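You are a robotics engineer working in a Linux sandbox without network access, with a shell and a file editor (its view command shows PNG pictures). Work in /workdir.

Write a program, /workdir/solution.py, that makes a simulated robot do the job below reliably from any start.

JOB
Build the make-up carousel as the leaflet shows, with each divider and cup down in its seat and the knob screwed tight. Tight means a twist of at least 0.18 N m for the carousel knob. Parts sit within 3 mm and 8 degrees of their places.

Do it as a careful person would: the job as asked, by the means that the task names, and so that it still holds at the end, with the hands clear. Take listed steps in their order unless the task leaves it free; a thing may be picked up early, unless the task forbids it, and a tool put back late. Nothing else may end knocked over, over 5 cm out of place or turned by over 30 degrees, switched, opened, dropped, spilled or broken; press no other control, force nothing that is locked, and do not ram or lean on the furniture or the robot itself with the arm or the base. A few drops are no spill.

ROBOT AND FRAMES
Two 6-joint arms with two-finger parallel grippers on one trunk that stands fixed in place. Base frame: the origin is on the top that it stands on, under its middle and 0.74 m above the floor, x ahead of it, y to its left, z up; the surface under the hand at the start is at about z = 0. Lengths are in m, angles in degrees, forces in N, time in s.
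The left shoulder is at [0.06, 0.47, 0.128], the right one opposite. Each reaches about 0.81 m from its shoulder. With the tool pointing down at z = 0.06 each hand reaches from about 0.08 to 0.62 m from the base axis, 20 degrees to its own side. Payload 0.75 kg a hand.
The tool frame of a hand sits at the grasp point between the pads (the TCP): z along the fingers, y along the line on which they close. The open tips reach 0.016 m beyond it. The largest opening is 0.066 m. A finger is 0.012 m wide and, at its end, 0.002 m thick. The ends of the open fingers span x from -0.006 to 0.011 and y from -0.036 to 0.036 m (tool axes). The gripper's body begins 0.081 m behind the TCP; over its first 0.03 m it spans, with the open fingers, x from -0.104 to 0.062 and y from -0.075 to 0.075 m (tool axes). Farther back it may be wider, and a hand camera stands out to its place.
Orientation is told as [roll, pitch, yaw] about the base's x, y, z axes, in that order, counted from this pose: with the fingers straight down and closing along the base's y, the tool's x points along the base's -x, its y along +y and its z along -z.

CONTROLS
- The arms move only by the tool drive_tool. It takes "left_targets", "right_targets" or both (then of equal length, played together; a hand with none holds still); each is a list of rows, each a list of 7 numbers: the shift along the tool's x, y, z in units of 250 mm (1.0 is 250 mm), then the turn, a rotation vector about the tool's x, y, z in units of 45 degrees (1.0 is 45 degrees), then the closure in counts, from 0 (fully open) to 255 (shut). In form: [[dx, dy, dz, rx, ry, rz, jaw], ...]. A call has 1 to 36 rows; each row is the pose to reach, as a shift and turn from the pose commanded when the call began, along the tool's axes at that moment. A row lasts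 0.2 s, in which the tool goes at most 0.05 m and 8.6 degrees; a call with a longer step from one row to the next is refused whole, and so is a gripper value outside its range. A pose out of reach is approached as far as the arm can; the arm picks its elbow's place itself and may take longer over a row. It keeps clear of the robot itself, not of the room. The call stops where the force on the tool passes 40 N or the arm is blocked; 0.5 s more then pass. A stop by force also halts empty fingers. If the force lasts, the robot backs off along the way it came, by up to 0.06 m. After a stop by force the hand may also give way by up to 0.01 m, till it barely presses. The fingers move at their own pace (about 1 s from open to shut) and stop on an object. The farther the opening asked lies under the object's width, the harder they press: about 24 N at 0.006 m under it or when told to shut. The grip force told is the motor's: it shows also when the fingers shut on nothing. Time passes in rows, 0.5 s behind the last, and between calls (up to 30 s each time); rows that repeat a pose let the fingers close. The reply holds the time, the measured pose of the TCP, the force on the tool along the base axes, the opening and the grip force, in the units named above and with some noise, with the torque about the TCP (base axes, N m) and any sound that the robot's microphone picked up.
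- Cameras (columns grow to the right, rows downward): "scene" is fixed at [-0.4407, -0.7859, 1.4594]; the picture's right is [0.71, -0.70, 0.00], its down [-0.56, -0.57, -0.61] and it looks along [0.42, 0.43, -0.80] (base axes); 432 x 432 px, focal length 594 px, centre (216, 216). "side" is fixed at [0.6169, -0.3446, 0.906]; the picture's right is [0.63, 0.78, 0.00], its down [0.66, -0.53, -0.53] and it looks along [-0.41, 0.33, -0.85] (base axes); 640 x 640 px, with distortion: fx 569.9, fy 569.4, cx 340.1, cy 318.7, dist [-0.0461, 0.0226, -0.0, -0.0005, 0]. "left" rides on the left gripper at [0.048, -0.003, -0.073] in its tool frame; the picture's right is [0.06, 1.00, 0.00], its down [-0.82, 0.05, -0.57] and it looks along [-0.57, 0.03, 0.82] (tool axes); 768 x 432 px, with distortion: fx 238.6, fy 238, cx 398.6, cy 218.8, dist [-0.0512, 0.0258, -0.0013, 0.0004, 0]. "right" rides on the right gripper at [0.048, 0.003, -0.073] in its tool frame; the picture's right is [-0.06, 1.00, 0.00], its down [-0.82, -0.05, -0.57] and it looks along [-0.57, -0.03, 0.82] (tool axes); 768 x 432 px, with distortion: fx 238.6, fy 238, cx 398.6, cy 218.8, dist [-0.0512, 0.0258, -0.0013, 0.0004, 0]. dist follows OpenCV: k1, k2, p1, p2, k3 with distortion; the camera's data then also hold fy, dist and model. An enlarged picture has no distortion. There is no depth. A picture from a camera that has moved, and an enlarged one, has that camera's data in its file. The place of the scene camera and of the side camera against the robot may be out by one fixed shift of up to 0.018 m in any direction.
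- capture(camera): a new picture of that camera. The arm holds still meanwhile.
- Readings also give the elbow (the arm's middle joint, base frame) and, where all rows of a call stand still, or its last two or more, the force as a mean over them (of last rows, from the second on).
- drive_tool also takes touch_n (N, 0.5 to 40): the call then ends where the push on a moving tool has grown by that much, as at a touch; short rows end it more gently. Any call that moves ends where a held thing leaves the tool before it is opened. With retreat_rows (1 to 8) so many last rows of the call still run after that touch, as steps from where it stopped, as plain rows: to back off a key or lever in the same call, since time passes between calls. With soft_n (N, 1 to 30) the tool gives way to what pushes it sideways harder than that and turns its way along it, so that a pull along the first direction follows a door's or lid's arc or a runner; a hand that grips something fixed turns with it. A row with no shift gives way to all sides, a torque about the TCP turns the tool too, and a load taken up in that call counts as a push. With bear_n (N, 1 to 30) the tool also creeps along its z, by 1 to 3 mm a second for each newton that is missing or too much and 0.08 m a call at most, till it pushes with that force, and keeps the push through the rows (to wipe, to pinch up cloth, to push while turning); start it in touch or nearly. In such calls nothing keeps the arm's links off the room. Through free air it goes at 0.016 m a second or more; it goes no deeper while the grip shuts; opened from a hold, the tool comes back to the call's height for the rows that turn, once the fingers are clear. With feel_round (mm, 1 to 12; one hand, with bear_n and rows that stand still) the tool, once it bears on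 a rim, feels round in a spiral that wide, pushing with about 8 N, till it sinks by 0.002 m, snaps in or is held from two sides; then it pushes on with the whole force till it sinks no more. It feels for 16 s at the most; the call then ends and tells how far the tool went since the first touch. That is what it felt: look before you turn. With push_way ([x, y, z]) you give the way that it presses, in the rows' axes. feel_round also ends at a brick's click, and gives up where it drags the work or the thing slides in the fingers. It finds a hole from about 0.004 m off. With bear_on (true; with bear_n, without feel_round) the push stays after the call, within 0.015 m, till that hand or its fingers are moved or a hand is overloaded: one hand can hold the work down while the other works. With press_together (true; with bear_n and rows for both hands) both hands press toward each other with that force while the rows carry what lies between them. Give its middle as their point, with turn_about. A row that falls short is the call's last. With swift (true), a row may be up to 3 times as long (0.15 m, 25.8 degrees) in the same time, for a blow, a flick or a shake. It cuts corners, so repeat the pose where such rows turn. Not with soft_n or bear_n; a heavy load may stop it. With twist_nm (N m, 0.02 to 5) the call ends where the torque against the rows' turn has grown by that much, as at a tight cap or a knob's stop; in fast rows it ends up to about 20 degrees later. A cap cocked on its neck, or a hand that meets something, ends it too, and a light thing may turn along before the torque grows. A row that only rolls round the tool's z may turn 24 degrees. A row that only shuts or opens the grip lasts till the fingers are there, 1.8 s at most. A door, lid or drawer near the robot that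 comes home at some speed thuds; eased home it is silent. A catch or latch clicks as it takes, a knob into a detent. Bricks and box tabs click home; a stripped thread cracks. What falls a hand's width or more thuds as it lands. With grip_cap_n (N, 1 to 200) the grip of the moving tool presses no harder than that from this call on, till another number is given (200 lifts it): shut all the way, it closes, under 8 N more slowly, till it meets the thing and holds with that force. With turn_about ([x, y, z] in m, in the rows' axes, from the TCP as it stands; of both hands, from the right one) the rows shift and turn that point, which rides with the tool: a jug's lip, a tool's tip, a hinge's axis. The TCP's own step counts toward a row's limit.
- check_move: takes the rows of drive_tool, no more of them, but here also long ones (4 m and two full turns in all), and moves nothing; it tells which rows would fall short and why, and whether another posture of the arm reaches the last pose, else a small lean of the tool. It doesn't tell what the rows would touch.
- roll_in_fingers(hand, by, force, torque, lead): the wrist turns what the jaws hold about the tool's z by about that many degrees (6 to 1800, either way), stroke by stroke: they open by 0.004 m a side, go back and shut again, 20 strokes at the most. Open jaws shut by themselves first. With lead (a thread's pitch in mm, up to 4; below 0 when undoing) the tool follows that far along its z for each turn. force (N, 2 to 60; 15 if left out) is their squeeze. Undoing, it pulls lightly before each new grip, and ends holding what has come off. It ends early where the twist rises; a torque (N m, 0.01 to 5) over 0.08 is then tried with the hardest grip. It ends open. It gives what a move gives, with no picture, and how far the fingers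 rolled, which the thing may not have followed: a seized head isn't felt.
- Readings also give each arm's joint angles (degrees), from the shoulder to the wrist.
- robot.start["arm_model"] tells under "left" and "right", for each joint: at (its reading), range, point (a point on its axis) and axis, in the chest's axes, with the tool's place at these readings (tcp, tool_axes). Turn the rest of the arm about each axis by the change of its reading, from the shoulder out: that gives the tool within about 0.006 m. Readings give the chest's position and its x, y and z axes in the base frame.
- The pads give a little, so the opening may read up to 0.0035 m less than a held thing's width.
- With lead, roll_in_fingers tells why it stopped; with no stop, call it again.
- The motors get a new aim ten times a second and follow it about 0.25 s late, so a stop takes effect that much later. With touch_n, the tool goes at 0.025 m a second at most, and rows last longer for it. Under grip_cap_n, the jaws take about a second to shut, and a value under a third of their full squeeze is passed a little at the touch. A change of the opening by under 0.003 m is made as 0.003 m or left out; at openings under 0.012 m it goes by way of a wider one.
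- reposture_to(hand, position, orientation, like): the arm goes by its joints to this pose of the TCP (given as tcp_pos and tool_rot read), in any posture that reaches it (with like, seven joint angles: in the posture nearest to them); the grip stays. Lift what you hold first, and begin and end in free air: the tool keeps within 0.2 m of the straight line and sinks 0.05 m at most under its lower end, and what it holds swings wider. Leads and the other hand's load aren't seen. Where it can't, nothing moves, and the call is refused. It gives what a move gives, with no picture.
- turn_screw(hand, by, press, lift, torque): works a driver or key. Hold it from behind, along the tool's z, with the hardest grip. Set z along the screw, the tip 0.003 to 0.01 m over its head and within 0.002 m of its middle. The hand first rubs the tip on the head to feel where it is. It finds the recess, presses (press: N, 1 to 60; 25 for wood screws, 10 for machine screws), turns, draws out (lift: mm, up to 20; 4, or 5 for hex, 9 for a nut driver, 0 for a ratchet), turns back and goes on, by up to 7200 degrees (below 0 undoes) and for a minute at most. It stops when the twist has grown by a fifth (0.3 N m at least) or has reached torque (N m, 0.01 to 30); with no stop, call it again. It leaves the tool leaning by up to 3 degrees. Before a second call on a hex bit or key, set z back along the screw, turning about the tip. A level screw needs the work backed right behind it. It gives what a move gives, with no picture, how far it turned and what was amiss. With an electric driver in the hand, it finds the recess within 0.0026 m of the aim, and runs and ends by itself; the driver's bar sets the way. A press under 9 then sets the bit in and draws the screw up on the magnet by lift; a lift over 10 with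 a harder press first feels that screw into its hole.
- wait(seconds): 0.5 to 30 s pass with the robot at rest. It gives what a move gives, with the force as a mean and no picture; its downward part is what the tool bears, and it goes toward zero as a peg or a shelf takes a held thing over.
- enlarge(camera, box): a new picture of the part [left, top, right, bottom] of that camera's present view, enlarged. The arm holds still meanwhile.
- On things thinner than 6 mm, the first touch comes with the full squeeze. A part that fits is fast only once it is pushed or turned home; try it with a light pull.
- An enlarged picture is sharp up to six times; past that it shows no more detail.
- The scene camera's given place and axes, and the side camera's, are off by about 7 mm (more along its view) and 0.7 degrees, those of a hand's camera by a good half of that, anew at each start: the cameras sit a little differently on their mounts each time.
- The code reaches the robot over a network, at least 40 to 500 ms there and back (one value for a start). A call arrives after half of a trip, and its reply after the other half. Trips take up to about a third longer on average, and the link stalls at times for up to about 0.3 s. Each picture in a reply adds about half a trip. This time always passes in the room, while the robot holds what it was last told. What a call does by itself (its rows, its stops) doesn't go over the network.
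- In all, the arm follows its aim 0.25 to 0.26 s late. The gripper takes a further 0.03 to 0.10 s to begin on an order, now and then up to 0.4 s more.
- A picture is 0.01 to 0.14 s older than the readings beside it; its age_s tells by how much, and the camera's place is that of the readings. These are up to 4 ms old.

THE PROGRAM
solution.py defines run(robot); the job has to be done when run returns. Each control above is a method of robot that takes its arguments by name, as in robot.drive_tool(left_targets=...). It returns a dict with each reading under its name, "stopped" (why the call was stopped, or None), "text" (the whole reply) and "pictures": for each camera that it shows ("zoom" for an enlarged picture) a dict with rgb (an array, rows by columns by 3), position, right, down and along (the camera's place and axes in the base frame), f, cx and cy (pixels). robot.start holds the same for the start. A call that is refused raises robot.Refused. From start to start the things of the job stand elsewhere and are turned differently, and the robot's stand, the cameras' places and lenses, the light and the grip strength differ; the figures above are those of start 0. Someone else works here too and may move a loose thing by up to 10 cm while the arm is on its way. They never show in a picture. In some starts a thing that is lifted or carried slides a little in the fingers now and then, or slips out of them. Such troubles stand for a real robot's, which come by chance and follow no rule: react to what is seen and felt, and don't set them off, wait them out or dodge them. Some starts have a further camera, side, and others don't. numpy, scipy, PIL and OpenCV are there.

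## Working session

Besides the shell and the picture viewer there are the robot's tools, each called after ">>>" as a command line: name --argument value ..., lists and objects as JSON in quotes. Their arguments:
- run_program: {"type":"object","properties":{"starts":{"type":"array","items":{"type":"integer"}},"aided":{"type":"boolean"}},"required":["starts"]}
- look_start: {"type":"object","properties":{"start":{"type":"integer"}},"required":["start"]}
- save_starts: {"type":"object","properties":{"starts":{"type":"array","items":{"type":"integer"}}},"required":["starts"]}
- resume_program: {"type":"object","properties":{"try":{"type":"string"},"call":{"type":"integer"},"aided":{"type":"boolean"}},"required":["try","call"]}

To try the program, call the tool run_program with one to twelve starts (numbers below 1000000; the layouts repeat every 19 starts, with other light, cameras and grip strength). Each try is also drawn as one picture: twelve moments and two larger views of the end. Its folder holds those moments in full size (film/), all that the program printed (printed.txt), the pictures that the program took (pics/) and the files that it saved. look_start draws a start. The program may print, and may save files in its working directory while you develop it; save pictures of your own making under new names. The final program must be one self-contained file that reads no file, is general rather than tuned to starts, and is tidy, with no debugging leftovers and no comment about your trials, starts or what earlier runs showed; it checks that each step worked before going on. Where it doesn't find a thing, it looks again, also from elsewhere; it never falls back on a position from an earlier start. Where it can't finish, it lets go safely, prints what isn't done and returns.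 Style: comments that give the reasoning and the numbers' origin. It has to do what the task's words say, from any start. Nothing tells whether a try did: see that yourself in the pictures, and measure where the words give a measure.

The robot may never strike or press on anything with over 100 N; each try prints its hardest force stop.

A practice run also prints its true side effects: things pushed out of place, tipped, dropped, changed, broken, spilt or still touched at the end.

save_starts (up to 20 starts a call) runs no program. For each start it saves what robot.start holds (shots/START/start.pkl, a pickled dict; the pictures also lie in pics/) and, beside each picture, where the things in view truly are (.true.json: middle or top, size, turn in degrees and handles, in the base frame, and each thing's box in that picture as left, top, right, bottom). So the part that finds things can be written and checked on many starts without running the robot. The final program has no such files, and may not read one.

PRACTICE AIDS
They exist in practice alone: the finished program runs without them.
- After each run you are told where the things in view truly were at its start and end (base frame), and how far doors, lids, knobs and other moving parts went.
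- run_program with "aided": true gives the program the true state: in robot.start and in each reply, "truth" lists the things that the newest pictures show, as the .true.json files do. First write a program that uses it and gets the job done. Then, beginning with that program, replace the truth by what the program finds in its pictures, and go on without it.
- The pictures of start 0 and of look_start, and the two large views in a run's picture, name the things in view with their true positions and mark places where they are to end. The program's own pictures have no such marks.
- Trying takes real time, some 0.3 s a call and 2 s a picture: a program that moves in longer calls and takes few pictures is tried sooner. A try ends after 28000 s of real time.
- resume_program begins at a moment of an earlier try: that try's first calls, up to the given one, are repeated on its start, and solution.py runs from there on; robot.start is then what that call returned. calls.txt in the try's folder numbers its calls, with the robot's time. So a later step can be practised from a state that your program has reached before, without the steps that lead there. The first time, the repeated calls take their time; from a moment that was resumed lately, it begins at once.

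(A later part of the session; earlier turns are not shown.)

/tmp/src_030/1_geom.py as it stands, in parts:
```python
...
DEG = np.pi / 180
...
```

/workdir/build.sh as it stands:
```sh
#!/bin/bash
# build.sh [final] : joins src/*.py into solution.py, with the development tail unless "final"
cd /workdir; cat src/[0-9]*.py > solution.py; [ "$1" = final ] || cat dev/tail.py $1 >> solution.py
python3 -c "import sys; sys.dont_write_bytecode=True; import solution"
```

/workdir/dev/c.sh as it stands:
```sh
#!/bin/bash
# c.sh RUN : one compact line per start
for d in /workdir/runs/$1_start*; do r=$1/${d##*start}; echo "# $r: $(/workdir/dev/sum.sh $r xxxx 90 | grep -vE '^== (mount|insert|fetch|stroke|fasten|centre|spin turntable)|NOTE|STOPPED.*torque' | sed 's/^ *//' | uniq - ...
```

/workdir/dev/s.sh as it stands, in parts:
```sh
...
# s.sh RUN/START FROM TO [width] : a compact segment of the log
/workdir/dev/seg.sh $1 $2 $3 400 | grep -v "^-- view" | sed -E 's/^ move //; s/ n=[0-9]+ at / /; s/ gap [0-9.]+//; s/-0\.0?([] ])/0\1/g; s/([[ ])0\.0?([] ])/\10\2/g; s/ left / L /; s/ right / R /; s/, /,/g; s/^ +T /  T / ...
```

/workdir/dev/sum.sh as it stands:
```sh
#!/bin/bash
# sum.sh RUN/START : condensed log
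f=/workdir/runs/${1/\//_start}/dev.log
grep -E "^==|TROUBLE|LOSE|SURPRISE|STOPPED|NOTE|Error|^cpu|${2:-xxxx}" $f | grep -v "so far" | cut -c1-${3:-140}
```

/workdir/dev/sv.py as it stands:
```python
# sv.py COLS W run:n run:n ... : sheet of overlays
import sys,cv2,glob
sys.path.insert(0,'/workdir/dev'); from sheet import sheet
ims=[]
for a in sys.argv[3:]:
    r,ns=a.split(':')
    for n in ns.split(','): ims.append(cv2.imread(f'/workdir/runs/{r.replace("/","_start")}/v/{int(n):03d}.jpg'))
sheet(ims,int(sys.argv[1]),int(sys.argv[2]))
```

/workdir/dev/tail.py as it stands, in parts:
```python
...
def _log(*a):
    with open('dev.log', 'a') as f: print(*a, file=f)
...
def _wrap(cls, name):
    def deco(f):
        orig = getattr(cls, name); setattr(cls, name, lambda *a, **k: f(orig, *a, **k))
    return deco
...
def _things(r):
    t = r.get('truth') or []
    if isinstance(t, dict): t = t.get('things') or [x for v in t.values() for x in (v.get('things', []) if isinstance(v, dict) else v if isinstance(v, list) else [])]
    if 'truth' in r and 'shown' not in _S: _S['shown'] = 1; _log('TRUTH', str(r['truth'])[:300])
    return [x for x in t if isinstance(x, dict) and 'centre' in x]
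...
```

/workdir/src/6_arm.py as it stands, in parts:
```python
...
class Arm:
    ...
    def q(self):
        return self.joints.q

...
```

```bash
cd /workdir && cat runs/04[34]_start*/dev.log | grep -E 'NOTE|STOPPED' | sed -E 's/[0-9]+(\.[0-9]+)?/N/g' | cut -c1-220 | sort | uniq -c | sort -rn | head; grep -h '== stroke' runs/04[34]_start*/dev.log | grep -v ' 0.1 q' | cut -c1-100; python3 - <<'EOF'
import glob,re
for d in sorted(glob.glob('/workdir/runs/04[34]_start*')):
    R=[eval(l) for l in open(d+'/rec.txt') if 'twist_nm' in l]
    out=[]
    for c,n,k,r in R:
        if r['stopped']:
            side='left' if 'left' in r['stopped'] else 'right'
            out.append((k['twist_nm'],r[side+'_moment'][2]))
    print(d[-7:],out)
print(R[-1][3]['stopped'])
EOF
```

```text
     34    STOPPED N stopped in row N (left hand): the torque grew by the amount asked; the commanded pose is now the measured one
     34    NOTE N {'stopped in row N (left hand)': 'the torque grew by the amount asked; the commanded pose is now the measured one'}
     14    STOPPED N stopped in row N (right hand): the torque grew by the amount asked; the commanded pose is now the measured one
     14    NOTE N {'stopped in row N (right hand)': 'the torque grew by the amount asked; the commanded pose is now the measured one'}
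      1    STOPPED N stopped in row N (right hand): the held thing left the tool; the commanded pose is now the measured one
      1    NOTE N {'stopped in row N (right hand)': 'the held thing left the tool; the commanded pose is now the measured one'}
== stroke 1600 True 0.24 q [-58.  35.  54.   6.  92.  17.] [ 0.17  0.22 -6.28]
== stroke 1383 True 0.24 q [-57.  35.  54.  -2.  89.  19.] [ 0.4   0.06 -6.22]
== stroke 1354 True 0.24 q [64. 45. 37. -2. 98. 17.] [ 0.2  -0.19 -6.3 ]
== stroke 1322 True 0.24 q [-64.  38.  48.   2.  94.  16.] [-0.13  0.41 -6.39]
== stroke 1372 True 0.24 q [-64.  38.  49.   1.  94.  19.] [-0.09 -0.02 -6.25]
== stroke 1342 True 0.24 q [-60.  48.  32.   3.  99.  24.] [ 0.41  0.19 -6.32]
== stroke 1400 True 0.24 q [-64.  26.  67.  -2.  84.  18.] [-0.33 -0.01 -6.34]
== stroke 1379 True 0.24 q [-64.  32.  57.  -6.  89.  17.] [ 0.2   0.04 -6.37]
== stroke 1441 True 0.24 q [-65.  34.  55.  -3.  90.  16.] [-0.31  0.16 -6.29]
== stroke 1361 True 0.24 q [-56.  50.  28.  -0. 106.   9.] [ 0.11  0.11 -6.32]
== stroke 1507 True 0.24 q [-58.  35.  54.   6.  92.  13.] [-0.36 -0.49 -6.35]
== stroke 1507 True 0.24 q [ 62.  48.  33.  -4. 101.  20.] [ 0.14  0.28 -6.28]
== stroke 1485 True 0.24 q [60. 47. 34.  0. 99. 25.] [-0.36 -0.34 -6.38]
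== stroke 1347 True 0.24 q [-65.  35.  54.  -1.  91.  23.] [ 0.04 -0.1  -6.35]
== stroke 1442 True 0.24 q [-59.  46.  36.   1.  99.   1.] [ 0.44  0.11 -6.24]
== stroke 1411 True 0.24 q [59. 47. 34.  4. 99. 21.] [-0.14  0.15 -6.27]
== stroke 1355 True 0.24 q [-69.  30.  60.   1.  88.  15.] [-0.35 -0.16 -6.57]
== stroke 1379 True 0.24 q [-57.  36.  53.   3.  89.  16.] [-0.35  0.23 -6.34]
== stroke 1359 True 0.24 q [ 52.  57.  14.   4. 110.   7.] [ 0.16 -0.03 -6.25]
== stroke 1533 True 0.24 q [62. 41. 44. -2. 92. 14.] [-0.1   0.19 -6.34]
== stroke 1363 True 0.24 q [-65.  29.  62.  -1.  86.  19.] [ 0.06 -0.44 -6.25]
== stroke 1407 True 0.24 q [64. 46. 37. -2. 98.  9.] [-0.01 -0.15 -6.21]
== stroke 1402 True 0.24 q [-64.  38.  49.   2.  94.   4.] [-0.1   0.02 -6.38]
== stroke 1324 True 0.24 q [-64.  38.  49.   1.  94.  26.] [-0.15 -0.13 -6.19]
start62 [(0.1, -0.09), (0.24, -0.01)]
start72 [(0.1, -0.08), (0.24, -0.04)]
start73 [(0.1, -0.09), (0.24, 0.03)]
start74 [(0.1, -0.04), (0.24, 0.02)]
start75 [(0.1, -0.02), (0.24, 0.08)]
start76 [(0.1, -0.07), (0.24, 0.01)]
start77 [(0.1, -0.09), (0.24, 0.01)]
start78 [(0.1, -0.01), (0.24, 0.02)]
start79 [(0.1, -0.01), (0.24, 0.0)]
start80 [(0.1, -0.07), (0.24, -0.07)]
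start81 [(0.1, -0.09), (0.24, -0.02)]
start82 [(0.1, 0.0), (0.24, 0.08)]
start83 [(0.1, -0.07), (0.24, -0.02)]
start84 [(0.1, -0.02), (0.24, -0.02)]
start85 [(0.1, -0.03), (0.24, -0.01)]
start86 [(0.1, -0.06), (0.24, 0.05)]
start87 [(0.1, -0.11), (0.24, 0.06)]
start88 [(0.1, -0.12), (0.24, 0.0)]
start89 [(0.1, -0.07), (0.24, 0.05)]
start90 [(0.1, -0.02), (0.24, -0.04)]
start91 [(0.1, -0.07), (0.24, -0.02)]
start92 [(0.1, -0.07), (0.24, -0.02)]
start93 [(0.1, 0.01), (0.24, -0.03)]
start94 [(0.1, -0.1), (0.24, 0.05)]
stopped in row 29 (left hand): the torque grew by the amount asked; the commanded pose is now the measured one
```

```bash
cd /workdir && cat > dev/undo.py <<'EOF'

@_wrap(Job, 'stroke')
def _(o, self, arm, start, angle, step, twist):
    def yaws():
        t = {x['name']: x for x in _things(self.robot.enlarge(camera=arm.side, box=[96, 0, 700, 340]))}
        k, d = t.get('carousel knob'), t.get('ring dish')
        return (k['yaw'] - d['yaw']) % 360 if k and d else None
    r = o(self, arm, start, angle, step, twist)
    _log('== UNDO forward', twist, r, yaws())
    if r and twist > 0.15:
        for tw in 0.1, 0.14, 0.18, 0.22, 0.26, 0.3:
            s = o(self, arm, 0, -32 * DEG, -DEG, tw)
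            _log('== UNDO back', tw, s, round(arm.q[5] / DEG), yaws())
            if not s: break
    return r
EOF
./build.sh dev/undo.py
```

```text
(no output)
```

>>> run_program --starts '[1004,1005,1006]' --aided true

```text
start 1004: the program ran to its end; ended at 2398 s after 1497 calls; force stops 0; side effects: none; picture: runs/045_start1004/film.png
truly, at the start (base frame, m): carousel foot middle [0.294, -0.012, 0.026], turned -88.0 degrees; glide ring middle [0.198, 0.108, 0.011], turned -85.0 degrees; turntable tray middle [0.393, 0.213, 0.079], turned -90.0 degrees; carousel divider middle [0.239, 0.324, 0.035], turned 0.0 degrees; carousel divider middle [0.238, 0.274, 0.035], turned 0.0 degrees; carousel divider middle [0.238, 0.224, 0.035], turned 0.0 degrees; carousel divider middle [0.238, 0.174, 0.035], turned 0.0 degrees; carousel sleeve middle [0.334, -0.141, 0.023], turned -118.0 degrees; cup tray middle [0.408, -0.307, 0.016], turned -90.0 degrees; brush cup middle [0.181, -0.149, 0.027], turned -79.0 degrees; brush cup middle [0.281, -0.202, 0.029], turned 13.0 degrees; brush cup middle [0.23, -0.289, 0.029], turned -90.0 degrees; brush cup middle [0.181, -0.37, 0.027], turned 97.0 degrees; carousel sleeve middle [0.283, -0.309, 0.023], turned -65.0 degrees; ring dish middle [0.459, -0.182, 0.014], turned -37.0 degrees; carousel knob middle [0.423, -0.06, 0.016], turned -142.0 degrees
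truly, at the end (base frame, m): carousel foot middle [0.293, -0.013, 0.026], turned -88.0 degrees; glide ring middle [0.293, -0.012, 0.021], turned -128.0 degrees; turntable tray middle [0.292, -0.013, 0.098], turned -1.0 degrees; carousel divider middle [0.342, -0.014, 0.057], turned 179.0 degrees; carousel divider middle [0.293, 0.035, 0.057], turned -91.0 degrees; carousel divider middle [0.243, -0.013, 0.057], turned -1.0 degrees; carousel divider middle [0.295, -0.063, 0.057], turned 89.0 degrees; carousel sleeve middle [0.292, -0.013, 0.072], turned 89.0 degrees; cup tray middle [0.293, -0.013, 0.099], turned -91.0 degrees; brush cup middle [0.327, -0.048, 0.115], turned -169.0 degrees; brush cup middle [0.257, -0.047, 0.115], turned 36.0 degrees; brush cup middle [0.329, 0.022, 0.115], turned -76.0 degrees; brush cup middle [0.258, 0.023, 0.115], turned 25.0 degrees; carousel sleeve middle [0.293, -0.013, 0.126], turned -1.0 degrees; ring dish middle [0.293, -0.013, 0.151], turned 89.0 degrees; carousel knob middle [0.292, -0.013, 0.174], turned -26.0 degrees

start 1005: the program ran to its end; ended at 2222 s after 1367 calls; force stops 0; side effects: none; picture: runs/045_start1005/film.png
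truly, at the start (base frame, m): carousel foot middle [0.277, 0.035, 0.026], turned -92.0 degrees; glide ring middle [0.226, 0.186, 0.011], turned -95.0 degrees; turntable tray middle [0.359, 0.238, 0.079], turned 174.0 degrees; carousel divider middle [0.192, 0.375, 0.035], turned 0.0 degrees; carousel divider middle [0.192, 0.325, 0.035], turned 0.0 degrees; carousel divider middle [0.192, 0.275, 0.035], turned 0.0 degrees; carousel divider middle [0.192, 0.225, 0.035], turned 0.0 degrees; carousel sleeve middle [0.243, -0.328, 0.023], turned -30.0 degrees; cup tray middle [0.358, -0.257, 0.016], turned -90.0 degrees; brush cup middle [0.166, -0.08, 0.029], turned 160.0 degrees; brush cup middle [0.18, -0.171, 0.029], turned -90.0 degrees; brush cup middle [0.198, -0.256, 0.029], turned -74.0 degrees; brush cup middle [0.154, -0.338, 0.029], turned 106.0 degrees; carousel sleeve middle [0.3, -0.153, 0.023], turned -18.0 degrees; ring dish middle [0.392, 0.08, 0.008], turned 93.0 degrees; carousel knob middle [0.36, -0.124, 0.022], turned 89.0 degrees
truly, at the end (base frame, m): carousel foot middle [0.277, 0.036, 0.026], turned -92.0 degrees; glide ring middle [0.277, 0.036, 0.021], turned -114.0 degrees; turntable tray middle [0.276, 0.036, 0.098], turned -174.0 degrees; carousel divider middle [0.271, 0.086, 0.057], turned 96.0 degrees; carousel divider middle [0.326, 0.041, 0.057], turned 6.0 degrees; carousel divider middle [0.226, 0.03, 0.057], turned 6.0 degrees; carousel divider middle [0.281, -0.014, 0.057], turned 96.0 degrees; carousel sleeve middle [0.277, 0.035, 0.072], turned 96.0 degrees; cup tray middle [0.277, 0.036, 0.099], turned -84.0 degrees; brush cup middle [0.246, -0.003, 0.115], turned 149.0 degrees; brush cup middle [0.315, 0.004, 0.115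], turned -53.0 degrees; brush cup middle [0.309, 0.074, 0.115], turned -71.0 degrees; brush cup middle [0.238, 0.067, 0.115], turned -11.0 degrees; carousel sleeve middle [0.277, 0.036, 0.126], turned 6.0 degrees; ring dish middle [0.277, 0.035, 0.151], turned 95.0 degrees; carousel knob middle [0.276, 0.036, 0.174], turned 47.0 degrees

start 1006: the program ran to its end; ended at 2407 s after 1586 calls; force stops 0; side effects: none; picture: runs/045_start1006/film.png
truly, at the start (base frame, m): carousel foot middle [0.274, 0.032, 0.026], turned -90.0 degrees; glide ring middle [0.161, 0.165, 0.011], turned -147.0 degrees; turntable tray middle [0.345, 0.234, 0.079], turned 82.0 degrees; carousel divider middle [0.185, 0.375, 0.035], turned 3.0 degrees; carousel divider middle [0.187, 0.325, 0.035], turned 3.0 degrees; carousel divider middle [0.19, 0.275, 0.035], turned 3.0 degrees; carousel divider middle [0.193, 0.226, 0.035], turned 3.0 degrees; carousel sleeve middle [0.239, -0.081, 0.023], turned -81.0 degrees; cup tray middle [0.358, -0.257, 0.016], turned -90.0 degrees; brush cup middle [0.163, -0.08, 0.029], turned 25.0 degrees; brush cup middle [0.18, -0.171, 0.029], turned -90.0 degrees; brush cup middle [0.192, -0.245, 0.029], turned 171.0 degrees; brush cup middle [0.128, -0.328, 0.026], turned -63.0 degrees; carousel sleeve middle [0.24, -0.254, 0.023], turned 80.0 degrees; ring dish middle [0.352, -0.093, 0.014], turned 169.0 degrees; carousel knob middle [0.414, 0.068, 0.016], turned -119.0 degrees
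truly, at the end (base frame, m): carousel foot middle [0.273, 0.04, 0.026], turned -89.0 degrees; glide ring middle [0.273, 0.04, 0.021], turned -75.0 degrees; turntable tray middle [0.273, 0.04, 0.098], turned 100.0 degrees; carousel divider middle [0.267, 0.089, 0.057], turned 100.0 degrees; carousel divider middle [0.321, 0.05, 0.057], turned 10.0 degrees; carousel divider middle [0.281, -0.007, 0.057], turned 99.0 degrees; carousel divider middle [0.226, 0.034, 0.057], turned 10.0 degrees; carousel sleeve middle [0.273, 0.04, 0.072], turned 9.0 degrees; cup tray middle [0.273, 0.04, 0.099], turned -80.0 degrees; brush cup middle [0.302, 0.08, 0.115], turned 20.0 degrees; brush cup middle [0.314, 0.011, 0.115], turned -66.0 degrees; brush cup middle [0.245, 0.0, 0.115], turned -178.0 degrees; brush cup middle [0.233, 0.069, 0.115], turned -143.0 degrees; carousel sleeve middle [0.273, 0.04, 0.126], turned -171.0 degrees; ring dish middle [0.273, 0.04, 0.151], turned 99.0 degrees; carousel knob middle [0.273, 0.04, 0.174], turned -11.0 degrees
```

```bash
cd /workdir; for s in 1004 1005 1006; do echo "# $s"; grep -E '== UNDO' runs/045_start$s/dev.log | tail -10; done; dev/c.sh 045 | sed 's/== UNDO[^;]*;//g'
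```

```text
# 1004
== UNDO forward 0.1 False 313.0
== UNDO forward 0.1 False 17.0
== UNDO forward 0.1 False 81.0
== UNDO forward 0.1 False 145.0
== UNDO forward 0.1 True 223.0
== UNDO forward 0.24 True 214.0
== UNDO back 0.1 True -2 214.0
== UNDO back 0.14 True -1 213.0
== UNDO back 0.18 True -2 215.0
== UNDO back 0.22 False -31 245.0
# 1005
== UNDO forward 0.1 False 191.0
== UNDO forward 0.1 False 255.0
== UNDO forward 0.1 False 318.0
== UNDO forward 0.1 False 21.0
== UNDO forward 0.1 True 295.0
== UNDO forward 0.24 True 281.0
== UNDO back 0.1 True -2 281.0
== UNDO back 0.14 True 0 282.0
== UNDO back 0.18 True 0 282.0
== UNDO back 0.22 False -31 312.0
# 1006
== UNDO forward 0.1 False 134.0
== UNDO forward 0.1 False 197.0
== UNDO forward 0.1 False 261.0
== UNDO forward 0.1 False 325.0
== UNDO forward 0.1 True 243.0
== UNDO forward 0.24 True 228.0
== UNDO back 0.1 True -3 227.0
== UNDO back 0.14 True -7 228.0
== UNDO back 0.18 True -10 229.0
== UNDO back 0.22 False -31 250.0
# 045/1004: SURPRISE ring;!! TROUBLE the divider is not down in its seat;SURPRISE divider;== built call 1494;cpu 258;
# 045/1005: == built call 1364;cpu 218;
# 045/1006: 3 SURPRISE divider;4 SURPRISE turntable;SURPRISE divider;!! TROUBLE the divider does not go in;SURPRISE divider;== built call 1583;cpu 223;
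```

```bash
cd /workdir && cat runs/*/dev.log 2>/dev/null | grep -E 'NOTE' | sed -E 's/[0-9]+(\.[0-9]+)?/N/g' | cut -c1-200 | sort | uniq -c | sort -rn | head -20; grep -il crack runs/*/calls.txt runs/*/rec.txt runs/*/printed.txt 2>/dev/null | head; grep -h '== stroke' runs/*/dev.log | awk '{print $4,$5}' | sort | uniq -c
```

```text
    195    NOTE N {'stops so far': 'N, the hardest at N N'}
    119    NOTE N {'N times; it has an f, cx and cy of its own': ''}
    109    NOTE N {"right joints allow a turn about the tool's z of": [N, -N]}
    102    NOTE N {"left joints allow a turn about the tool's z of": [N, -N]}
    100    NOTE N {'stopped in row N (left hand)': 'the torque grew by the amount asked; the commanded pose is now the measured one'}
     43    NOTE N {'stopped in row N (right hand)': 'the torque grew by the amount asked; the commanded pose is now the measured one'}
     25    NOTE N {'right hand out of reach, approached as far as the arm can': "row N (row N: the arm would meet the robot's body; short by N m and N degrees)"}
     16    NOTE N {'left hand out of reach, approached as far as the arm can': 'row N (row N: the arm would meet the other arm; short by N m and N degrees)'}
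      7    NOTE N {'right hand out of reach, approached as far as the arm can': 'row N (row N: joint N at its end (N is at the shoulder); short by N m and N degrees)'}
      5    NOTE N {'stopped in row N (left hand)': 'the held thing left the tool; the commanded pose is now the measured one'}
      5    NOTE N {'left hand out of reach, approached as far as the arm can': 'row N (row N: joint N at its end (N is at the shoulder); short by N m and N degrees)'}
      4    NOTE N {'stopped in row N (right hand)': 'the held thing left the tool; the commanded pose is now the measured one'}
      4    NOTE N {'heard': 'thud'}
      4    NOTE N {'fingers rolled': N, 'strokes': N}
      1    NOTE N {'stops so far': 'N, the hardest at N N', 'stopped in row N (left hand)': 'the force on the tool passed its limit at N N (the readings are from after the stop) (hand on the other arm); the c
      1    NOTE N {'stopped in row N (right hand)': 'the force on the tool passed its limit at N N (the readings are from after the stop); the commanded pose is now the measured one'}
      1    NOTE N {'stopped in row N (left hand)': 'the force on the tool passed its limit at N N (the readings are from after the stop) (hand on the other arm); the commanded pose is now the measured one'}
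      1    NOTE N {'left hand out of reach, approached as far as the arm can': 'row N (row N: the arm would meet the other arm; short by N m and N degrees)', 'stops so far': 'N, the hardest at N N'}
      1    NOTE N {'left hand out of reach, approached as far as the arm can': 'row N (row N: the arm is stretched; short by N m and N degrees)'}
    473 False 0.1
      3 False 0.22
      1 False 0.24
     75 True 0.1
      3 True 0.14
      3 True 0.18
     67 True 0.24
```

```bash
cd /workdir && grep -n -B40 'not down in its seat' runs/045_start1004/dev.log | grep -E 'CHECK|move|jaw|TROUBLE' | cut -c1-200 | tail -14; echo; grep -n -B150 'does not go in' runs/045_start1006/dev.log | grep -E 'CHECK|SURPR|TROUBLE|==' | cut -c1-200 | tail -24
```

```text
624-   move 375 left n=1 at [292.5  41.5  82.1] err [-0.25 -0.55 -0.73] F [0.0, -1.7, 1.4] gap 2.9 miss [ 0.15  0.15 -0.72 -0.09  0.05  0.13]
625-   move 376 left n=1 at [293.1  42.3  81.9] err [ 0.33 -0.02  0.43] F [-0.6, 0.1, 1.0] gap 2.9 miss [ 0.83 -0.06 -0.9   0.28  0.16  0.09]
626-   move 377 left n=1 at [293.1  42.3  81.8] err [ 0.33 -0.27  1.66] F [1.1, -1.6, 3.8] gap 2.9 miss [ 0.83 -0.06 -1.    0.28  0.16  0.09]
627-   move 378 left n=1 at [293.2  42.3  81.8] err [ 0.42 -0.52  3.  ] F [0.1, -1.0, 5.1] gap 2.9 miss [ 0.83 -0.24 -1.    0.19  0.16 -0.08]
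628-   move 379 left n=1 at [293.2  42.3  81.8] err [0. 0. 0.] F [-0.8, 1.7, 1.1] gap 2.9 miss [ 0.83 -0.24 -1.    0.19  0.16 -0.08]
638-   CHECK miss [ 0.82 -0.39 -0.75  0.21  0.14 -0.14]
639-   move 382 left n=1 at [292.5  43.1  82.7] err [-0.08  1.77 -1.54] F [-0.6, 2.0, -3.9] gap 2.9 miss [ 2.3   0.14 -0.06  0.05 -0.55  0.02]
640-   move 383 left n=1 at [292.8  43.   83.4] err [ 0.22  1.66 -0.84] F [0.4, -1.4, -2.3] gap 2.9 miss [ 2.19 -0.15  0.65  0.06 -0.55 -0.08]
641-   move 384 left n=1 at [292.4  41.9  84. ] err [-0.18  0.56 -0.26] F [-0.6, 1.7, -3.5] gap 2.9 miss [ 0.9   0.14  1.23 -0.04 -0.35  0.05]
642-   move 385 left n=1 at [292.7  41.2  84.6] err [ 0.13 -0.14  0.34] F [2.3, -2.7, -2.2] gap 2.9 miss [ 0.1  -0.25  1.83 -0.13 -0.25 -0.01]
643-   jaw 386 left 16.0 -> 15.8 grip 0.1
644-   move 387 left n=4 at [290.2  55.4 122.8] err [-2.48 -1.31 -3.76] F [0.1, -0.4, -4.8] gap 15.8 
654-   CHECK miss [-0.17 -0.28  3.37  0.12  0.08 -0.22]
655:!! TROUBLE the divider is not down in its seat

1045-   CHECK miss [ 0.58  1.8  12.87  0.01  0.9   0.26]
1070-   SURPRISE turntable
1077-   CHECK miss [ 2.58  0.92 14.06 -0.78 -3.23  0.37]
1081-   SURPRISE turntable
1088-   CHECK miss [ 2.98 -0.27 22.65 -0.3  -1.29  0.84]
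1102-   CHECK miss [ 3.12  0.88 17.65  0.11  0.62  0.27]
1121-   SURPRISE turntable
1128-   CHECK miss [ 1.74  0.86 14.25  0.16 -2.72 -0.53]
1132-   SURPRISE turntable
1139-   CHECK miss [ 2.35 -0.68 22.62  0.21 -0.58 -0.32]
1151-   SURPRISE divider
1152-   CHECK miss [ 1.85  2.66 13.27  2.51  2.44 -1.38]
1178-   CHECK miss [ 2.9   1.13 11.36  1.   -1.1   1.01]
1186-   CHECK miss [ 3.3  -0.39 21.28  1.27 -2.17  1.54]
1187:!! TROUBLE the divider does not go in
```

```bash
cd /workdir && sed -n '985,1135p' runs/045_start1006/dev.log | grep -vE 'match|-- view' | cut -c1-175 | sed -E 's/gap [0-9.]+ //; s/  +/ /g'; grep -E ' (carousel divider|turntable tray)' runs/045_start1006/truth.txt | awk '$1>=560 && $1<=680' | cut -c1-80 | head -50
```

```text
 move 648 left n=1 at [268.5 88.8 97.3] err [0.24 0.06 0.15] F [0.1, -0.9, 3.5] miss [ 1.57 -0.05 24.55 0.25 -0.06 0.16]
 move 649 left n=1 at [269.2 88.5 93.9] err [ 1. -0.2 -0.07] F [0.4, 0.0, 2.6] miss [ 1.19 -0.84 21.13 0.16 -0.06 0.22]
 move 650 left n=1 at [269.2 89.2 90.6] err [ 0.95 0.43 -0.08] F [0.0, 0.4, 3.5] miss [ 1.89 -0.96 17.91 0.06 -0.15 0.07]
 CHECK miss [ 6.43 0.19 16.61 -0.69 -1.57 -0.33]
 move 653 left n=1 at [269.1 87.6 89.7] err [-0.12 -1.64 0.16] F [3.3, -4.0, 0.9] miss [ 0.01 0.44 18.15 0.06 -0.14 -0.1 ]
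 move 654 left n=1 at [269.7 87.1 90.4] err [-0.33 -1.32 0.86] F [-0.5, -1.5, 2.1] miss [-0.73 -0.14 18.87 -0.01 0.07 -0.05]
 move 655 left n=1 at [269.9 87. 90.5] err [-0.49 -0.97 0.97] F [-1.4, 1.0, 2.3] miss [-0.94 -0.32 18.98 -0.01 0.17 -0.05]
 move 656 left n=1 at [269.8 86.9 88.8] err [-0.52 -1.18 0.77] F [-2.0, 2.2, 0.9] miss [-0.86 -0.16 17.26 0.07 -0.03 -0.1 ]
 move 657 left n=1 at [270. 86.5 87.9] err [-0.25 -1.67 1.36] F [-0.1, 1.7, 2.9] miss [-1.28 -0.38 16.34 -0.02 -0.03 -0.04]
 move 658 left n=1 at [269.7 86.4 86.6] err [-0.57 -1.89 1.57] F [-1.8, 1.9, 3.5] miss [-1.23 0.02 15.02 -0.03 -0.13 -0.24]
 move 659 left n=1 at [269.2 86.2 86.1] err [-1.01 -2.2 2.56] F [-1.6, 3.4, 2.9] miss [-1.26 0.53 14.49 -0.04 -0.24 -0.04]
 move 660 left n=1 at [269.1 86. 86. ] err [-1.49 -2.91 2.45] F [-1.4, 0.2, 3.7] miss [-1.37 0.57 14.38 -0.04 -0.34 -0.04]
 move 661 left n=1 at [269.2 86. 85.9] err [-1.96 -3.53 2.35] F [0.0, -2.5, 2.5] miss [-1.37 0.57 14.28 -0.04 -0.34 -0.04]
 move 662 left n=1 at [269.1 86. 85.9] err [-2.52 -4.16 2.36] F [-0.8, -2.1, 1.1] miss [-1.37 0.68 14.29 -0.04 -0.34 -0.24]
 move 663 left n=1 at [269.1 86.1 85.9] err [-3.07 -4.68 2.35] F [-0.6, -2.4, 0.5] miss [-1.26 0.66 14.28 -0.04 -0.34 -0.14]
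 move 664 left n=1 at [269.8 86.4 86.3] err [-2.89 -4.96 2.8 ] F [0.8, -5.5, 1.7] miss [-1.26 0.12 14.75 0.23 -0.14 -0.29]
 move 665 left n=1 at [269.7 86.4 86.2] err [-2.92 -5.09 4.2 ] F [-1.2, -0.3, 4.8] miss [-1.24 0.22 14.65 0.23 -0.14 -0.29]
 move 666 left n=1 at [269.7 86.4 86. ] err [-2.84 -5.22 5.51] F [-0.8, -0.9, 6.1] miss [-1.24 0.22 14.45 0.23 -0.14 -0.39]
 move 667 left n=1 at [269.1 85.6 82.6] err [-3.35 -6.14 3.58] F [-0.6, -1.7, 1.6] miss [-1.6 1.1 10.99 0.47 -0.56 -0.23]
 move 668 left n=1 at [269. 85.5 80.5] err [-3.35 -6.37 2.97] F [-1.6, -1.5, 2.9] miss [-1.52 1.25 8.87 0.54 -0.77 -0.27]
 move 669 left n=1 at [269. 85.5 80.1] err [-3.27 -6.51 4.07] F [0.3, -3.1, 3.6] miss [-1.44 1.25 8.45 0.54 -0.87 -0.27]
 move 670 left n=1 at [269.6 86.2 77.7] err [-2.56 -6.04 3.16] F [-0.4, -1.9, 3.8] miss [-0.77 0.46 6.03 0.44 -1.06 -0.42]
 CHECK miss [ 2.01 2.46 4.7 0.93 -0.38 0.24]
 move 673 left n=1 at [270.1 86.3 77.2] err [-0.38 -1.9 2.04] F [2.4, -3.6, 5.1] miss [-1.62 0.8 6.03 0.16 -0.26 -0.22]
 move 674 left n=1 at [270.5 86.3 76.8] err [ 0.02 -2.13 2.98] F [-0.4, -1.3, 8.8] miss [-2.05 0.27 5.67 -0.07 0.26 -0.36]
 move 675 left n=1 at [270.5 86.2 76.9] err [-0. -0.1 0.1] F [0.2, -0.4, 1.5] miss [-2.15 0.29 5.77 -0.07 0.26 -0.36]
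 CHECK miss [ 1.75 2.16 4.56 0.15 -0.3 0.52]
 move 678 left n=1 at [270.2 86.1 86.8] err [-0.21 -0.28 -1.98] F [-0.5, -0.4, -4.9] miss [-1.53 1.79 16.39 0.09 -0.63 0.88]
 CHECK miss [ 0.58 1.8 12.87 0.01 0.9 0.26]
 move 681 left n=1 at [271. 84.7 88.7] err [-0.76 -1.03 0.04] F [-2.6, 3.8, -2.7] miss [-4.62 0.63 16.6 -0.16 1.09 0.09]
 move 682 left n=1 at [272.5 86.2 89.3] err [ 0.33 -2.13 0.67] F [3.1, -4.9, -2.6] miss [-3.2 -1.04 17.21 -0.17 0.9 0.08]
 move 683 left n=1 at [273.2 87.1 90.3] err [ 1.62 -2.61 1.6 ] F [4.2, -6.4, -2.0] miss [-2.57 -1.8 18.16 -0.07 1.1 0.24]
 move 684 left n=1 at [272.2 87.7 90.6] err [ 1.7 -2.77 1.91] F [4.2, -6.6, -1.6] miss [-1.94 -0.81 18.49 0.19 1.18 0.59]
 move 685 left n=1 at [272.4 87.9 90. ] err [ 1.88 -2.67 2.81] F [-0.3, 0.3, 1.0] miss [-1.82 -1.14 17.89 -0.06 1.29 0.34]
 move 686 left n=1 at [272.2 87.8 90. ] err [ 2.16 -3.1 2.81] F [3.3, -3.9, 0.7] miss [-1.9 -0.93 17.89 -0.06 1.29 0.34]
 move 687 left n=1 at [272. 87.8 89.9] err [ 2.3 -3.5 2.7] F [5.1, -6.3, -0.2] miss [-1.87 -0.73 17.78 -0.06 1.29 0.34]
 move 688 left n=1 at [271.9 87.9 89.7] err [ 2.26 -3.52 4.01] F [0.5, -1.4, 1.8] miss [-1.76 -0.64 17.59 -0.06 1.29 0.24]
 move 689 left n=1 at [271.3 87.8 88.9] err [ 1.73 -3.73 4.79] F [-0.8, 0.7, 1.6] miss [-1.69 -0.03 16.86 -0.07 1.19 0.24]
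 move 690 left n=1 at [271.2 87.7 87.8] err [ 1.7 -3.96 5.19] F [-0.5, -0.7, 2.8] miss [-1.69 0.14 15.75 0.01 1.09 0.2 ]
 move 691 left n=1 at [271.1 87.7 87.6] err [ 1.34 -4.57 4.99] F [0.4, -4.5, 2.4] miss [-1.68 0.24 15.55 0.01 1.09 0.1 ]
 move 692 left n=1 at [270.9 87.7 87.5] err [ 0.81 -5.21 4.89] F [1.0, -6.4, 1.6] miss [-1.65 0.45 15.46 0.01 1.09 -0. ]
 move 693 left n=1 at [270.4 88.1 87.2] err [-0.16 -5.46 4.59] F [1.3, -6.4, -0.2] miss [-1.11 0.89 15.14 0.01 0.99 -0. ]
 move 694 left n=1 at [270.3 88.2 87.3] err [-1.07 -5.73 4.6 ] F [1.1, -4.2, -0.5] miss [-1. 1.05 15.15 0.1 0.99 -0.05]
 move 695 left n=1 at [270.5 89.2 87.1] err [-1.82 -5.03 4.41] F [-1.6, 0.2, 0.8] miss [ 0.19 0.8 14.94 0.17 0.68 -0.1 ]
 move 696 left n=1 at [270.7 89.3 87.1] err [-2.47 -4.4 4.41] F [-3.7, 3.2, 2.1] miss [ 0.26 0.53 14.94 0.08 0.69 -0.25]
 move 697 left n=1 at [270.9 89.2 86.7] err [-2.93 -3.9 4.02] F [-4.9, 5.5, 5.1] miss [ 0.13 0.35 14.55 0.08 0.7 -0.45]
 move 698 left n=1 at [271.6 88.7 86.6] err [-2.74 -3.92 3.93] F [-6.0, 6.9, 3.8] miss [-0.46 -0.2 14.46 0.17 0.69 -0.5 ]
 move 699 left n=1 at [271.7 88.2 86.5] err [-2.55 -4.54 5.32] F [-3.1, 3.7, 7.3] miss [-1.05 -0.31 14.36 0.09 0.8 -0.55]
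 move 700 left n=1 at [271.8 88.1 86.4] err [-2.37 -4.77 6.72] F [-4.5, 4.7, 6.0] miss [-1.15 -0.4 14.25 0.09 0.8 -0.45]
 move 701 left n=1 at [271.9 87.9 86.1] err [-2.19 -5.1 7.92] F [-3.7, 4.7, 11.0] miss [-1.36 -0.48 13.95 0.09 0.8 -0.45]
 move 702 left n=1 at [271.7 87.3 86.4] err [-0.2 -0.6 0.3] F [-1.2, 1.6, -1.1] miss [-2.01 -0.19 14.26 0.09 0.9 -0.55]
 SURPRISE turntable
 CHECK miss [ 2.58 0.92 14.06 -0.78 -3.23 0.37]
 move 705 left n=1 at [272.6 87.4 96.5] err [ 0.71 -0.48 -1.47] F [-0.2, -0.2, -4.7] miss [-1.54 -0.63 26.19 -0.85 -3.36 0.86]
 SURPRISE turntable
 CHECK miss [ 2.98 -0.27 22.65 -0.3 -1.29 0.84]
 move 708 left n=1 at [273.1 84.9 98.5] err [ 1.32 -3.77 3.19] F [1.5, -3.6, -0.6] miss [-3.6 -1.31 26.46 -0.57 -0.49 0.64]
 move 709 left n=1 at [273. 86.8 95.9] err [ 1.28 -2.68 3.22] F [1.4, -3.5, 1.7] miss [-2.11 -1.17 23.87 -0.29 0.02 0.11]
 move 710 left n=1 at [271.6 89.4 91.4] err [-0.07 -0.87 1.4 ] F [1.6, -2.3, 2.0] miss [ 0.56 0.15 19.41 -0.04 0.12 -0.12]
 CHECK miss [ 3.12 0.88 17.65 0.11 0.62 0.27]
 move 713 left n=1 at [272.3 89.8 90. ] err [ 0.53 -0.52 -0.01] F [-4.4, 5.5, -1.6] miss [ 0.98 -0.35 17.99 0.16 -0.08 0.11]
 move 714 left n=1 at [272.9 88.6 89.8] err [ 0.76 -0.18 -0.13] F [-3.7, 6.1, -1.2] miss [-0.12 -0.79 17.86 0.15 -0.28 0. ]
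 move 715 left n=1 at [273.1 88. 90.1] err [1.03 0.01 0.17] F [-2.7, 6.0, -1.2] miss [-0.81 -0.92 18.16 0.15 -0.18 0. ]
 move 716 left n=1 at [273.3 87.6 89.7] err [ 1.29 -0.49 1.28] F [-0.8, 2.1, 2.8] miss [-1.23 -1.15 17.75 0.06 -0.17 -0.05]
 move 717 left n=1 at [272.3 87.4 87.9] err [ 0.35 -0.79 0.96] F [-1.9, 1.7, 1.2] miss [-1.06 -0.13 15.9 0.05 -0.48 -0.15]
 move 718 left n=1 at [272.5 87.2 87.5] err [ 0.63 -1.1 2.08] F [-0.7, 2.2, 3.4] miss [-1.36 -0.32 15.51 0.05 -0.38 -0.14]
 move 719 left n=1 at [272. 86.3 85.8] err [ 0.22 -2.12 1.88] F [-3.5, 3.6, 1.5] miss [-2.11 0.46 13.8 0.31 -0.49 -0.09]
 move 720 left n=1 at [271.8 86.3 85.7] err [-0.34 -3.29 1.77] F [-0.6, -2.3, 0.0] miss [-2. 0.66 13.68 0.3 -0.59 -0.09]
 move 721 left n=1 at [271.8 86.4 85.8] err [-0.83 -4.33 1.89] F [2.3, -6.6, -0.6] miss [-1.99 0.78 13.81 0.48 -0.5 -0.08]
 move 722 left n=1 at [271.5 86.7 86.1] err [-1.72 -5.15 2.19] F [4.4, -10.3, -0.1] miss [-1.66 1.06 14.12 0.48 -0.5 -0.19]
 move 723 left n=1 at [271.7 87.1 86.1] err [-2.34 -5.63 2.21] F [3.8, -8.5, -1.3] miss [-1.37 0.81 14.14 0.49 -0.4 -0.18]
 move 724 left n=1 at [272.6 87.7 86.4] err [-2.11 -5.68 2.53] F [3.8, -9.3, -2.1] miss [-0.97 -0.16 14.47 0.49 -0.29 -0.18]
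 move 725 left n=1 at [272.6 87.8 86.5] err [-2.04 -5.71 4.03] F [1.5, -5.3, 2.5] miss [-0.87 -0.17 14.47 0.49 -0.29 -0.18]
 move 726 left n=1 at [272.6 87.8 86.2] err [-2.06 -5.84 5.23] F [-2.3, -0.7, 4.6] miss [-0.86 -0.07 14.17 0.49 -0.29 -0.28]
 move 727 left n=1 at [272.3 87.8 85.9] err [-2.19 -5.96 6.52] F [-1.4, -0.2, 4.8] miss [-0.75 0.07 13.95 0.4 -0.39 -0.33]
 move 728 left n=1 at [272.3 87.7 86. ] err [-0. -0.1 0.09] F [-2.9, 1.6, -0.4] miss [-0.85 0.07 14.04 0.4 -0.39 -0.23]
 SURPRISE turntable
 CHECK miss [ 1.74 0.86 14.25 0.16 -2.72 -0.53]
 move 731 left n=1 at [273.8 87.3 96.4] err [ 1.49 -0.57 -1.47] F [0.1, -0.2, -5.3] miss [-2.58 -1.34 26.15 0.16 -2.97 -0.04]
 SURPRISE turntable
560 turntable tray [273, 32, 98] tilt 0 yaw -172.0
560 carousel divider [267, 80, 66] tilt 1 yaw 96.0
560 carousel divider [320, 41, 57] tilt 6 yaw -172.0
560 carousel divider [282, -15, 57] tilt 5 yaw 98.0
561 carousel divider [267, 80, 65] tilt 1 yaw 96.0
563 carousel divider [266, 80, 58] tilt 0 yaw 98.0
565 carousel divider [266, 80, 57] tilt 0 yaw 98.0
566 carousel divider [320, 41, 57] tilt 7 yaw -172.0
568 turntable tray [273, 33, 98] tilt 1 yaw -172.0
568 carousel divider [266, 80, 56] tilt 1 yaw 98.0
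568 carousel divider [282, -15, 58] tilt 5 yaw 98.0
569 carousel divider [320, 42, 57] tilt 7 yaw -172.0
570 turntable tray [273, 33, 98] tilt 1 yaw -171.0
570 carousel divider [320, 42, 57] tilt 7 yaw -171.0
570 carousel divider [282, -14, 58] tilt 5 yaw 99.0
572 carousel divider [266, 80, 57] tilt 1 yaw 98.0
573 carousel divider [282, -15, 58] tilt 5 yaw 99.0
574 turntable tray [273, 32, 98] tilt 0 yaw -171.0
574 carousel divider [320, 41, 57] tilt 7 yaw -171.0
574 carousel divider [282, -15, 57] tilt 5 yaw 99.0
575 carousel divider [265, 81, 58] tilt 1 yaw 98.0
575 carousel divider [320, 42, 57] tilt 6 yaw -171.0
575 carousel divider [283, -15, 57] tilt 5 yaw 99.0
576 carousel divider [265, 80, 58] tilt 1 yaw 98.0
577 carousel divider [265, 80, 57] tilt 0 yaw 99.0
600 turntable tray [273, 34, 98] tilt 1 yaw 106.0
600 carousel divider [320, 47, 58] tilt 1 yaw 16.0
600 carousel divider [289, -12, 59] tilt 6 yaw 106.0
600 carousel divider [228, 17, 57] tilt 5 yaw 16.0
601 turntable tray [273, 34, 99] tilt 2 yaw 99.0
601 carousel divider [321, 41, 58] tilt 2 yaw 9.0
601 carousel divider [283, -14, 59] tilt 6 yaw 99.0
601 carousel divider [227, 23, 57] tilt 4 yaw 9.0
602 turntable tray [273, 32, 98] tilt 0 yaw 99.0
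602 carousel divider [321, 40, 57] tilt 0 yaw 9.0
602 carousel divider [283, -14, 57] tilt 6 yaw 99.0
602 carousel divider [227, 22, 57] tilt 6 yaw 9.0
629 carousel divider [185, 378, 36] tilt 0 yaw 3.0
630 carousel divider [185, 384, 79] tilt 2 yaw 3.0
632 carousel divider [270, 243, 99] tilt 21 yaw 58.0
633 carousel divider [265, 92, 109] tilt 8 yaw 100.0
634 carousel divider [266, 90, 110] tilt 7 yaw 100.0
637 carousel divider [265, 84, 99] tilt 3 yaw 100.0
638 carousel divider [264, 85, 98] tilt 3 yaw 99.0
639 carousel divider [265, 86, 99] tilt 3 yaw 99.0
640 carousel divider [265, 87, 97] tilt 3 yaw 100.0
641 carousel divider [265, 87, 94] tilt 3 yaw 100.0
642 carousel divider [265, 87, 91] tilt 3 yaw 100.0
644 carousel divider [265, 87, 90] tilt 3 yaw 100.0
645 carousel divider [264, 85, 87] tilt 3 yaw 99.0
```

```bash
cd /workdir && sed -n '905,1010p' runs/045_start1006/dev.log | grep -E 'match|-- view|CHECK|SURPR|==' | cut -c1-150 | sed -E 's/  +/ /g'; grep -E ' (carousel divider|turntable tray)' runs/045_start1006/truth.txt | awk '$1>=646 && $1<=680' | cut -c1-80 | head -40; grep -n -E '^-- view' runs/045_start1006/dev.log | awk '$7>=630 && $7<=680' | head -20
```

```text
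-- view 132 left f=357 call 597 cpu 86
 match turntable 0.86 n=571 d [-0.17 0.12 -0.14 -0.02 0.04 0.04] sd [0.45 0.45 0.46 0.31 0.31 0.31]
-- view 133 left f=666 call 606 cpu 86
 match turntable 0.83 n=668 d [-0.64 -0.41 -0.29 0. 0.04 0.16] sd [3.73 3.73 0.54 0.67 0.67 3.02]
== mount divider call 606
== fetch divider left [187. 377. 34.] tilt 20 q [-25. -6. 132. -8. 71. -21.]
-- view 134 left f=734 call 609 cpu 87
 match divider 0.70 n=60 d [ 0.5 2.3 -0.36 -0.11 0.1 -0.39] sd [0.67 0.59 1.29 0.43 0.57 0.39]
-- view 135 left f=651 call 613 cpu 87
 match divider 0.68 n=60 d [ 0.44 0.51 -0.55 -0.31 -0.04 -0.17] sd [0.59 0.47 1.1 0.36 0.54 0.35]
 match divider 0.86 n=64 d [-0.42 2.86 -6.3 1.71 1.48 0.18] sd [5.03 5.02 5.12 5.01 5.03 5.01]
 match divider 0.87 n=64 d [-0.32 -0.01 -0.99 -0.02 0.94 0.01] sd [5.03 5.02 5.12 5.01 5.03 5.01]
 SURPRISE divider
-- view 136 left f=501 call 624 cpu 87
 match divider 0.80 n=74 d [-5.88 0.57 -0.17 0.35 6.88 0.02] sd [2.84 0.48 2.1 0.4 3.24 0.39]
-- view 137 left f=487 call 631 cpu 87
 match divider 0.54 n=56 d [ 3.01 0.36 0.59 -0.88 -3.95 0.33] sd [3.51 0.83 1.65 0.59 2.82 0.62]
 match divider 0.67 n=74 d [-1.15 4.12 1.51 3.15 -0.48 0. ] sd [9.45 1.98 5.28 1.38 7.55 1.4 ]
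 match divider 0.74 n=79 d [ 8.98 0.03 4.87 0.04 -9.9 0.07] sd [9.45 1.98 5.28 1.38 7.55 1.4 ]
== insert divider in hand [ 0.8 0.9 -0.94 -2.61 -2.31 -0.66]
-- view 138 left f=322 call 635 cpu 88
 match turntable 0.80 n=471 d [ 0.51 0.1 0.49 -0.22 -0.16 -0.13] sd [0.88 0.9 0.54 0.4 0.4 2.03]
 match divider 0.80 n=75 d [ 1.53 0.19 -0.01 0.35 -0.5 0.17] sd [3.14 0.45 1.37 0.38 2.62 0.4 ]
-- view 139 right f=565 call 636 cpu 88
 match turntable 0.82 n=644 d [-0.05 -0.05 0.17 0.03 0.09 0.08] sd [0.56 0.58 0.47 0.33 0.33 0.34]
 match divider 0.70 n=71 d [ 4.08 -0.97 7.25 0.48 -5.32 0.09] sd [2.57 0.48 1.33 0.35 2.53 0.36]
 SURPRISE divider
 CHECK miss [11.41 -1.01 51.64 0.43 -6.32 0.33]
-- view 140 left f=323 call 643 cpu 89
 match turntable 0.84 n=418 d [ 0.08 0.01 -0.03 0.13 -0.03 -0.1 ] sd [0.64 0.64 0.5 0.38 0.38 2.03]
 match divider 0.74 n=82 d [-0.04 0.69 0.55 -0.12 -0.02 0.06] sd [0.74 0.94 1.22 0.6 0.77 0.92]
-- view 141 right f=565 call 644 cpu 89
 match turntable 0.82 n=646 d [-0.01 -0.01 0.22 -0.05 0.05 0.14] sd [0.5 0.49 0.45 0.33 0.33 0.34]
 match divider 0.73 n=69 d [ 0.57 -1.5 2.48 0.09 -0.11 0.2 ] sd [0.73 0.48 0.71 0.38 0.75 0.38]
 SURPRISE divider
 CHECK miss [ 5.3 -0.53 36.59 -0.32 -0.09 0.57]
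-- view 142 left f=316 call 651 cpu 89
 match turntable 0.80 n=354 d [ 0.03 0.28 0.11 -0.03 -0.05 0.03] sd [0.61 0.61 0.47 0.38 0.37 2.03]
 match divider 0.69 n=82 d [-0.21 1.06 0.95 0.14 0.05 -0.27] sd [0.74 0.92 1.33 0.49 0.78 0.64]
-- view 143 right f=565 call 652 cpu 89
 match turntable 0.81 n=622 d [ 0.36 -0.13 0.09 0.03 0.06 0.04] sd [0.48 0.47 0.44 0.33 0.33 0.34]
 match divider 0.64 n=70 d [-0.22 -0.29 0.06 -0.04 0.07 -0.01] sd [0.69 0.47 0.68 0.37 0.76 0.37]
 match divider 0.75 n=69 d [ 1.6 -3.96 -5.84 -2.81 -2.06 0.9 ] sd [7.34 1.66 5.06 1.3 7.03 1.35]
 match divider 0.77 n=68 d [ 0.23 -0.73 -1.29 0.03 -0.21 0.39] sd [7.34 1.66 5.06 1.3 7.03 1.35]
 CHECK miss [ 6.43 0.19 16.61 -0.69 -1.57 -0.33]
646 carousel divider [265, 85, 85] tilt 3 yaw 99.0
647 carousel divider [265, 87, 81] tilt 3 yaw 99.0
648 carousel divider [265, 87, 77] tilt 3 yaw 99.0
649 carousel divider [265, 87, 73] tilt 3 yaw 99.0
650 carousel divider [265, 87, 70] tilt 3 yaw 99.0
653 turntable tray [273, 33, 98] tilt 1 yaw 99.0
653 carousel divider [265, 85, 69] tilt 2 yaw 100.0
653 carousel divider [321, 41, 57] tilt 1 yaw 9.0
653 carousel divider [284, -14, 58] tilt 6 yaw 99.0
653 carousel divider [227, 22, 57] tilt 5 yaw 9.0
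654 carousel divider [266, 84, 70] tilt 2 yaw 100.0
654 carousel divider [284, -14, 57] tilt 6 yaw 99.0
655 carousel divider [284, -15, 57] tilt 6 yaw 99.0
656 carousel divider [266, 84, 69] tilt 2 yaw 100.0
657 carousel divider [266, 84, 67] tilt 2 yaw 100.0
657 carousel divider [322, 41, 57] tilt 3 yaw 9.0
657 carousel divider [284, -14, 59] tilt 7 yaw 99.0
657 carousel divider [227, 23, 58] tilt 4 yaw 9.0
658 turntable tray [273, 35, 99] tilt 3 yaw 99.0
658 carousel divider [266, 84, 66] tilt 2 yaw 99.0
658 carousel divider [322, 41, 58] tilt 3 yaw 9.0
658 carousel divider [284, -13, 60] tilt 7 yaw 99.0
658 carousel divider [227, 23, 58] tilt 3 yaw 9.0
659 turntable tray [273, 35, 99] tilt 3 yaw 100.0
659 carousel divider [265, 84, 66] tilt 2 yaw 99.0
659 carousel divider [322, 42, 58] tilt 4 yaw 9.0
659 carousel divider [284, -13, 60] tilt 7 yaw 100.0
659 carousel divider [227, 23, 58] tilt 3 yaw 10.0
660 carousel divider [321, 42, 58] tilt 4 yaw 9.0
664 carousel divider [322, 41, 58] tilt 4 yaw 9.0
666 turntable tray [273, 36, 99] tilt 3 yaw 99.0
667 carousel divider [265, 83, 62] tilt 2 yaw 99.0
667 carousel divider [321, 42, 58] tilt 5 yaw 9.0
667 carousel divider [227, 24, 58] tilt 2 yaw 9.0
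668 carousel divider [265, 83, 60] tilt 2 yaw 99.0
668 carousel divider [283, -13, 60] tilt 7 yaw 99.0
668 carousel divider [226, 27, 58] tilt 6 yaw 9.0
669 carousel divider [226, 27, 58] tilt 5 yaw 9.0
670 turntable tray [274, 33, 98] tilt 0 yaw 99.0
670 carousel divider [265, 84, 57] tilt 2 yaw 99.0
953:-- view 137 left f=487 call 631 cpu 87
960:-- view 138 left f=322 call 635 cpu 88
963:-- view 139 right f=565 call 636 cpu 88
974:-- view 140 left f=323 call 643 cpu 89
977:-- view 141 right f=565 call 644 cpu 89
988:-- view 142 left f=316 call 651 cpu 89
991:-- view 143 right f=565 call 652 cpu 89
1015:-- view 144 left f=321 call 671 cpu 90
1018:-- view 145 right f=565 call 672 cpu 90
1027:-- view 146 left f=319 call 676 cpu 90
1030:-- view 147 right f=565 call 677 cpu 91
1037:-- view 148 left f=319 call 679 cpu 91
1040:-- view 149 right f=565 call 680 cpu 91
```

```bash
cd /workdir && rm -f pics/o.png; python3 dev/sv.py 2 760 045/1006:136,137,139,141,143,145
```

```text
(no output)
```

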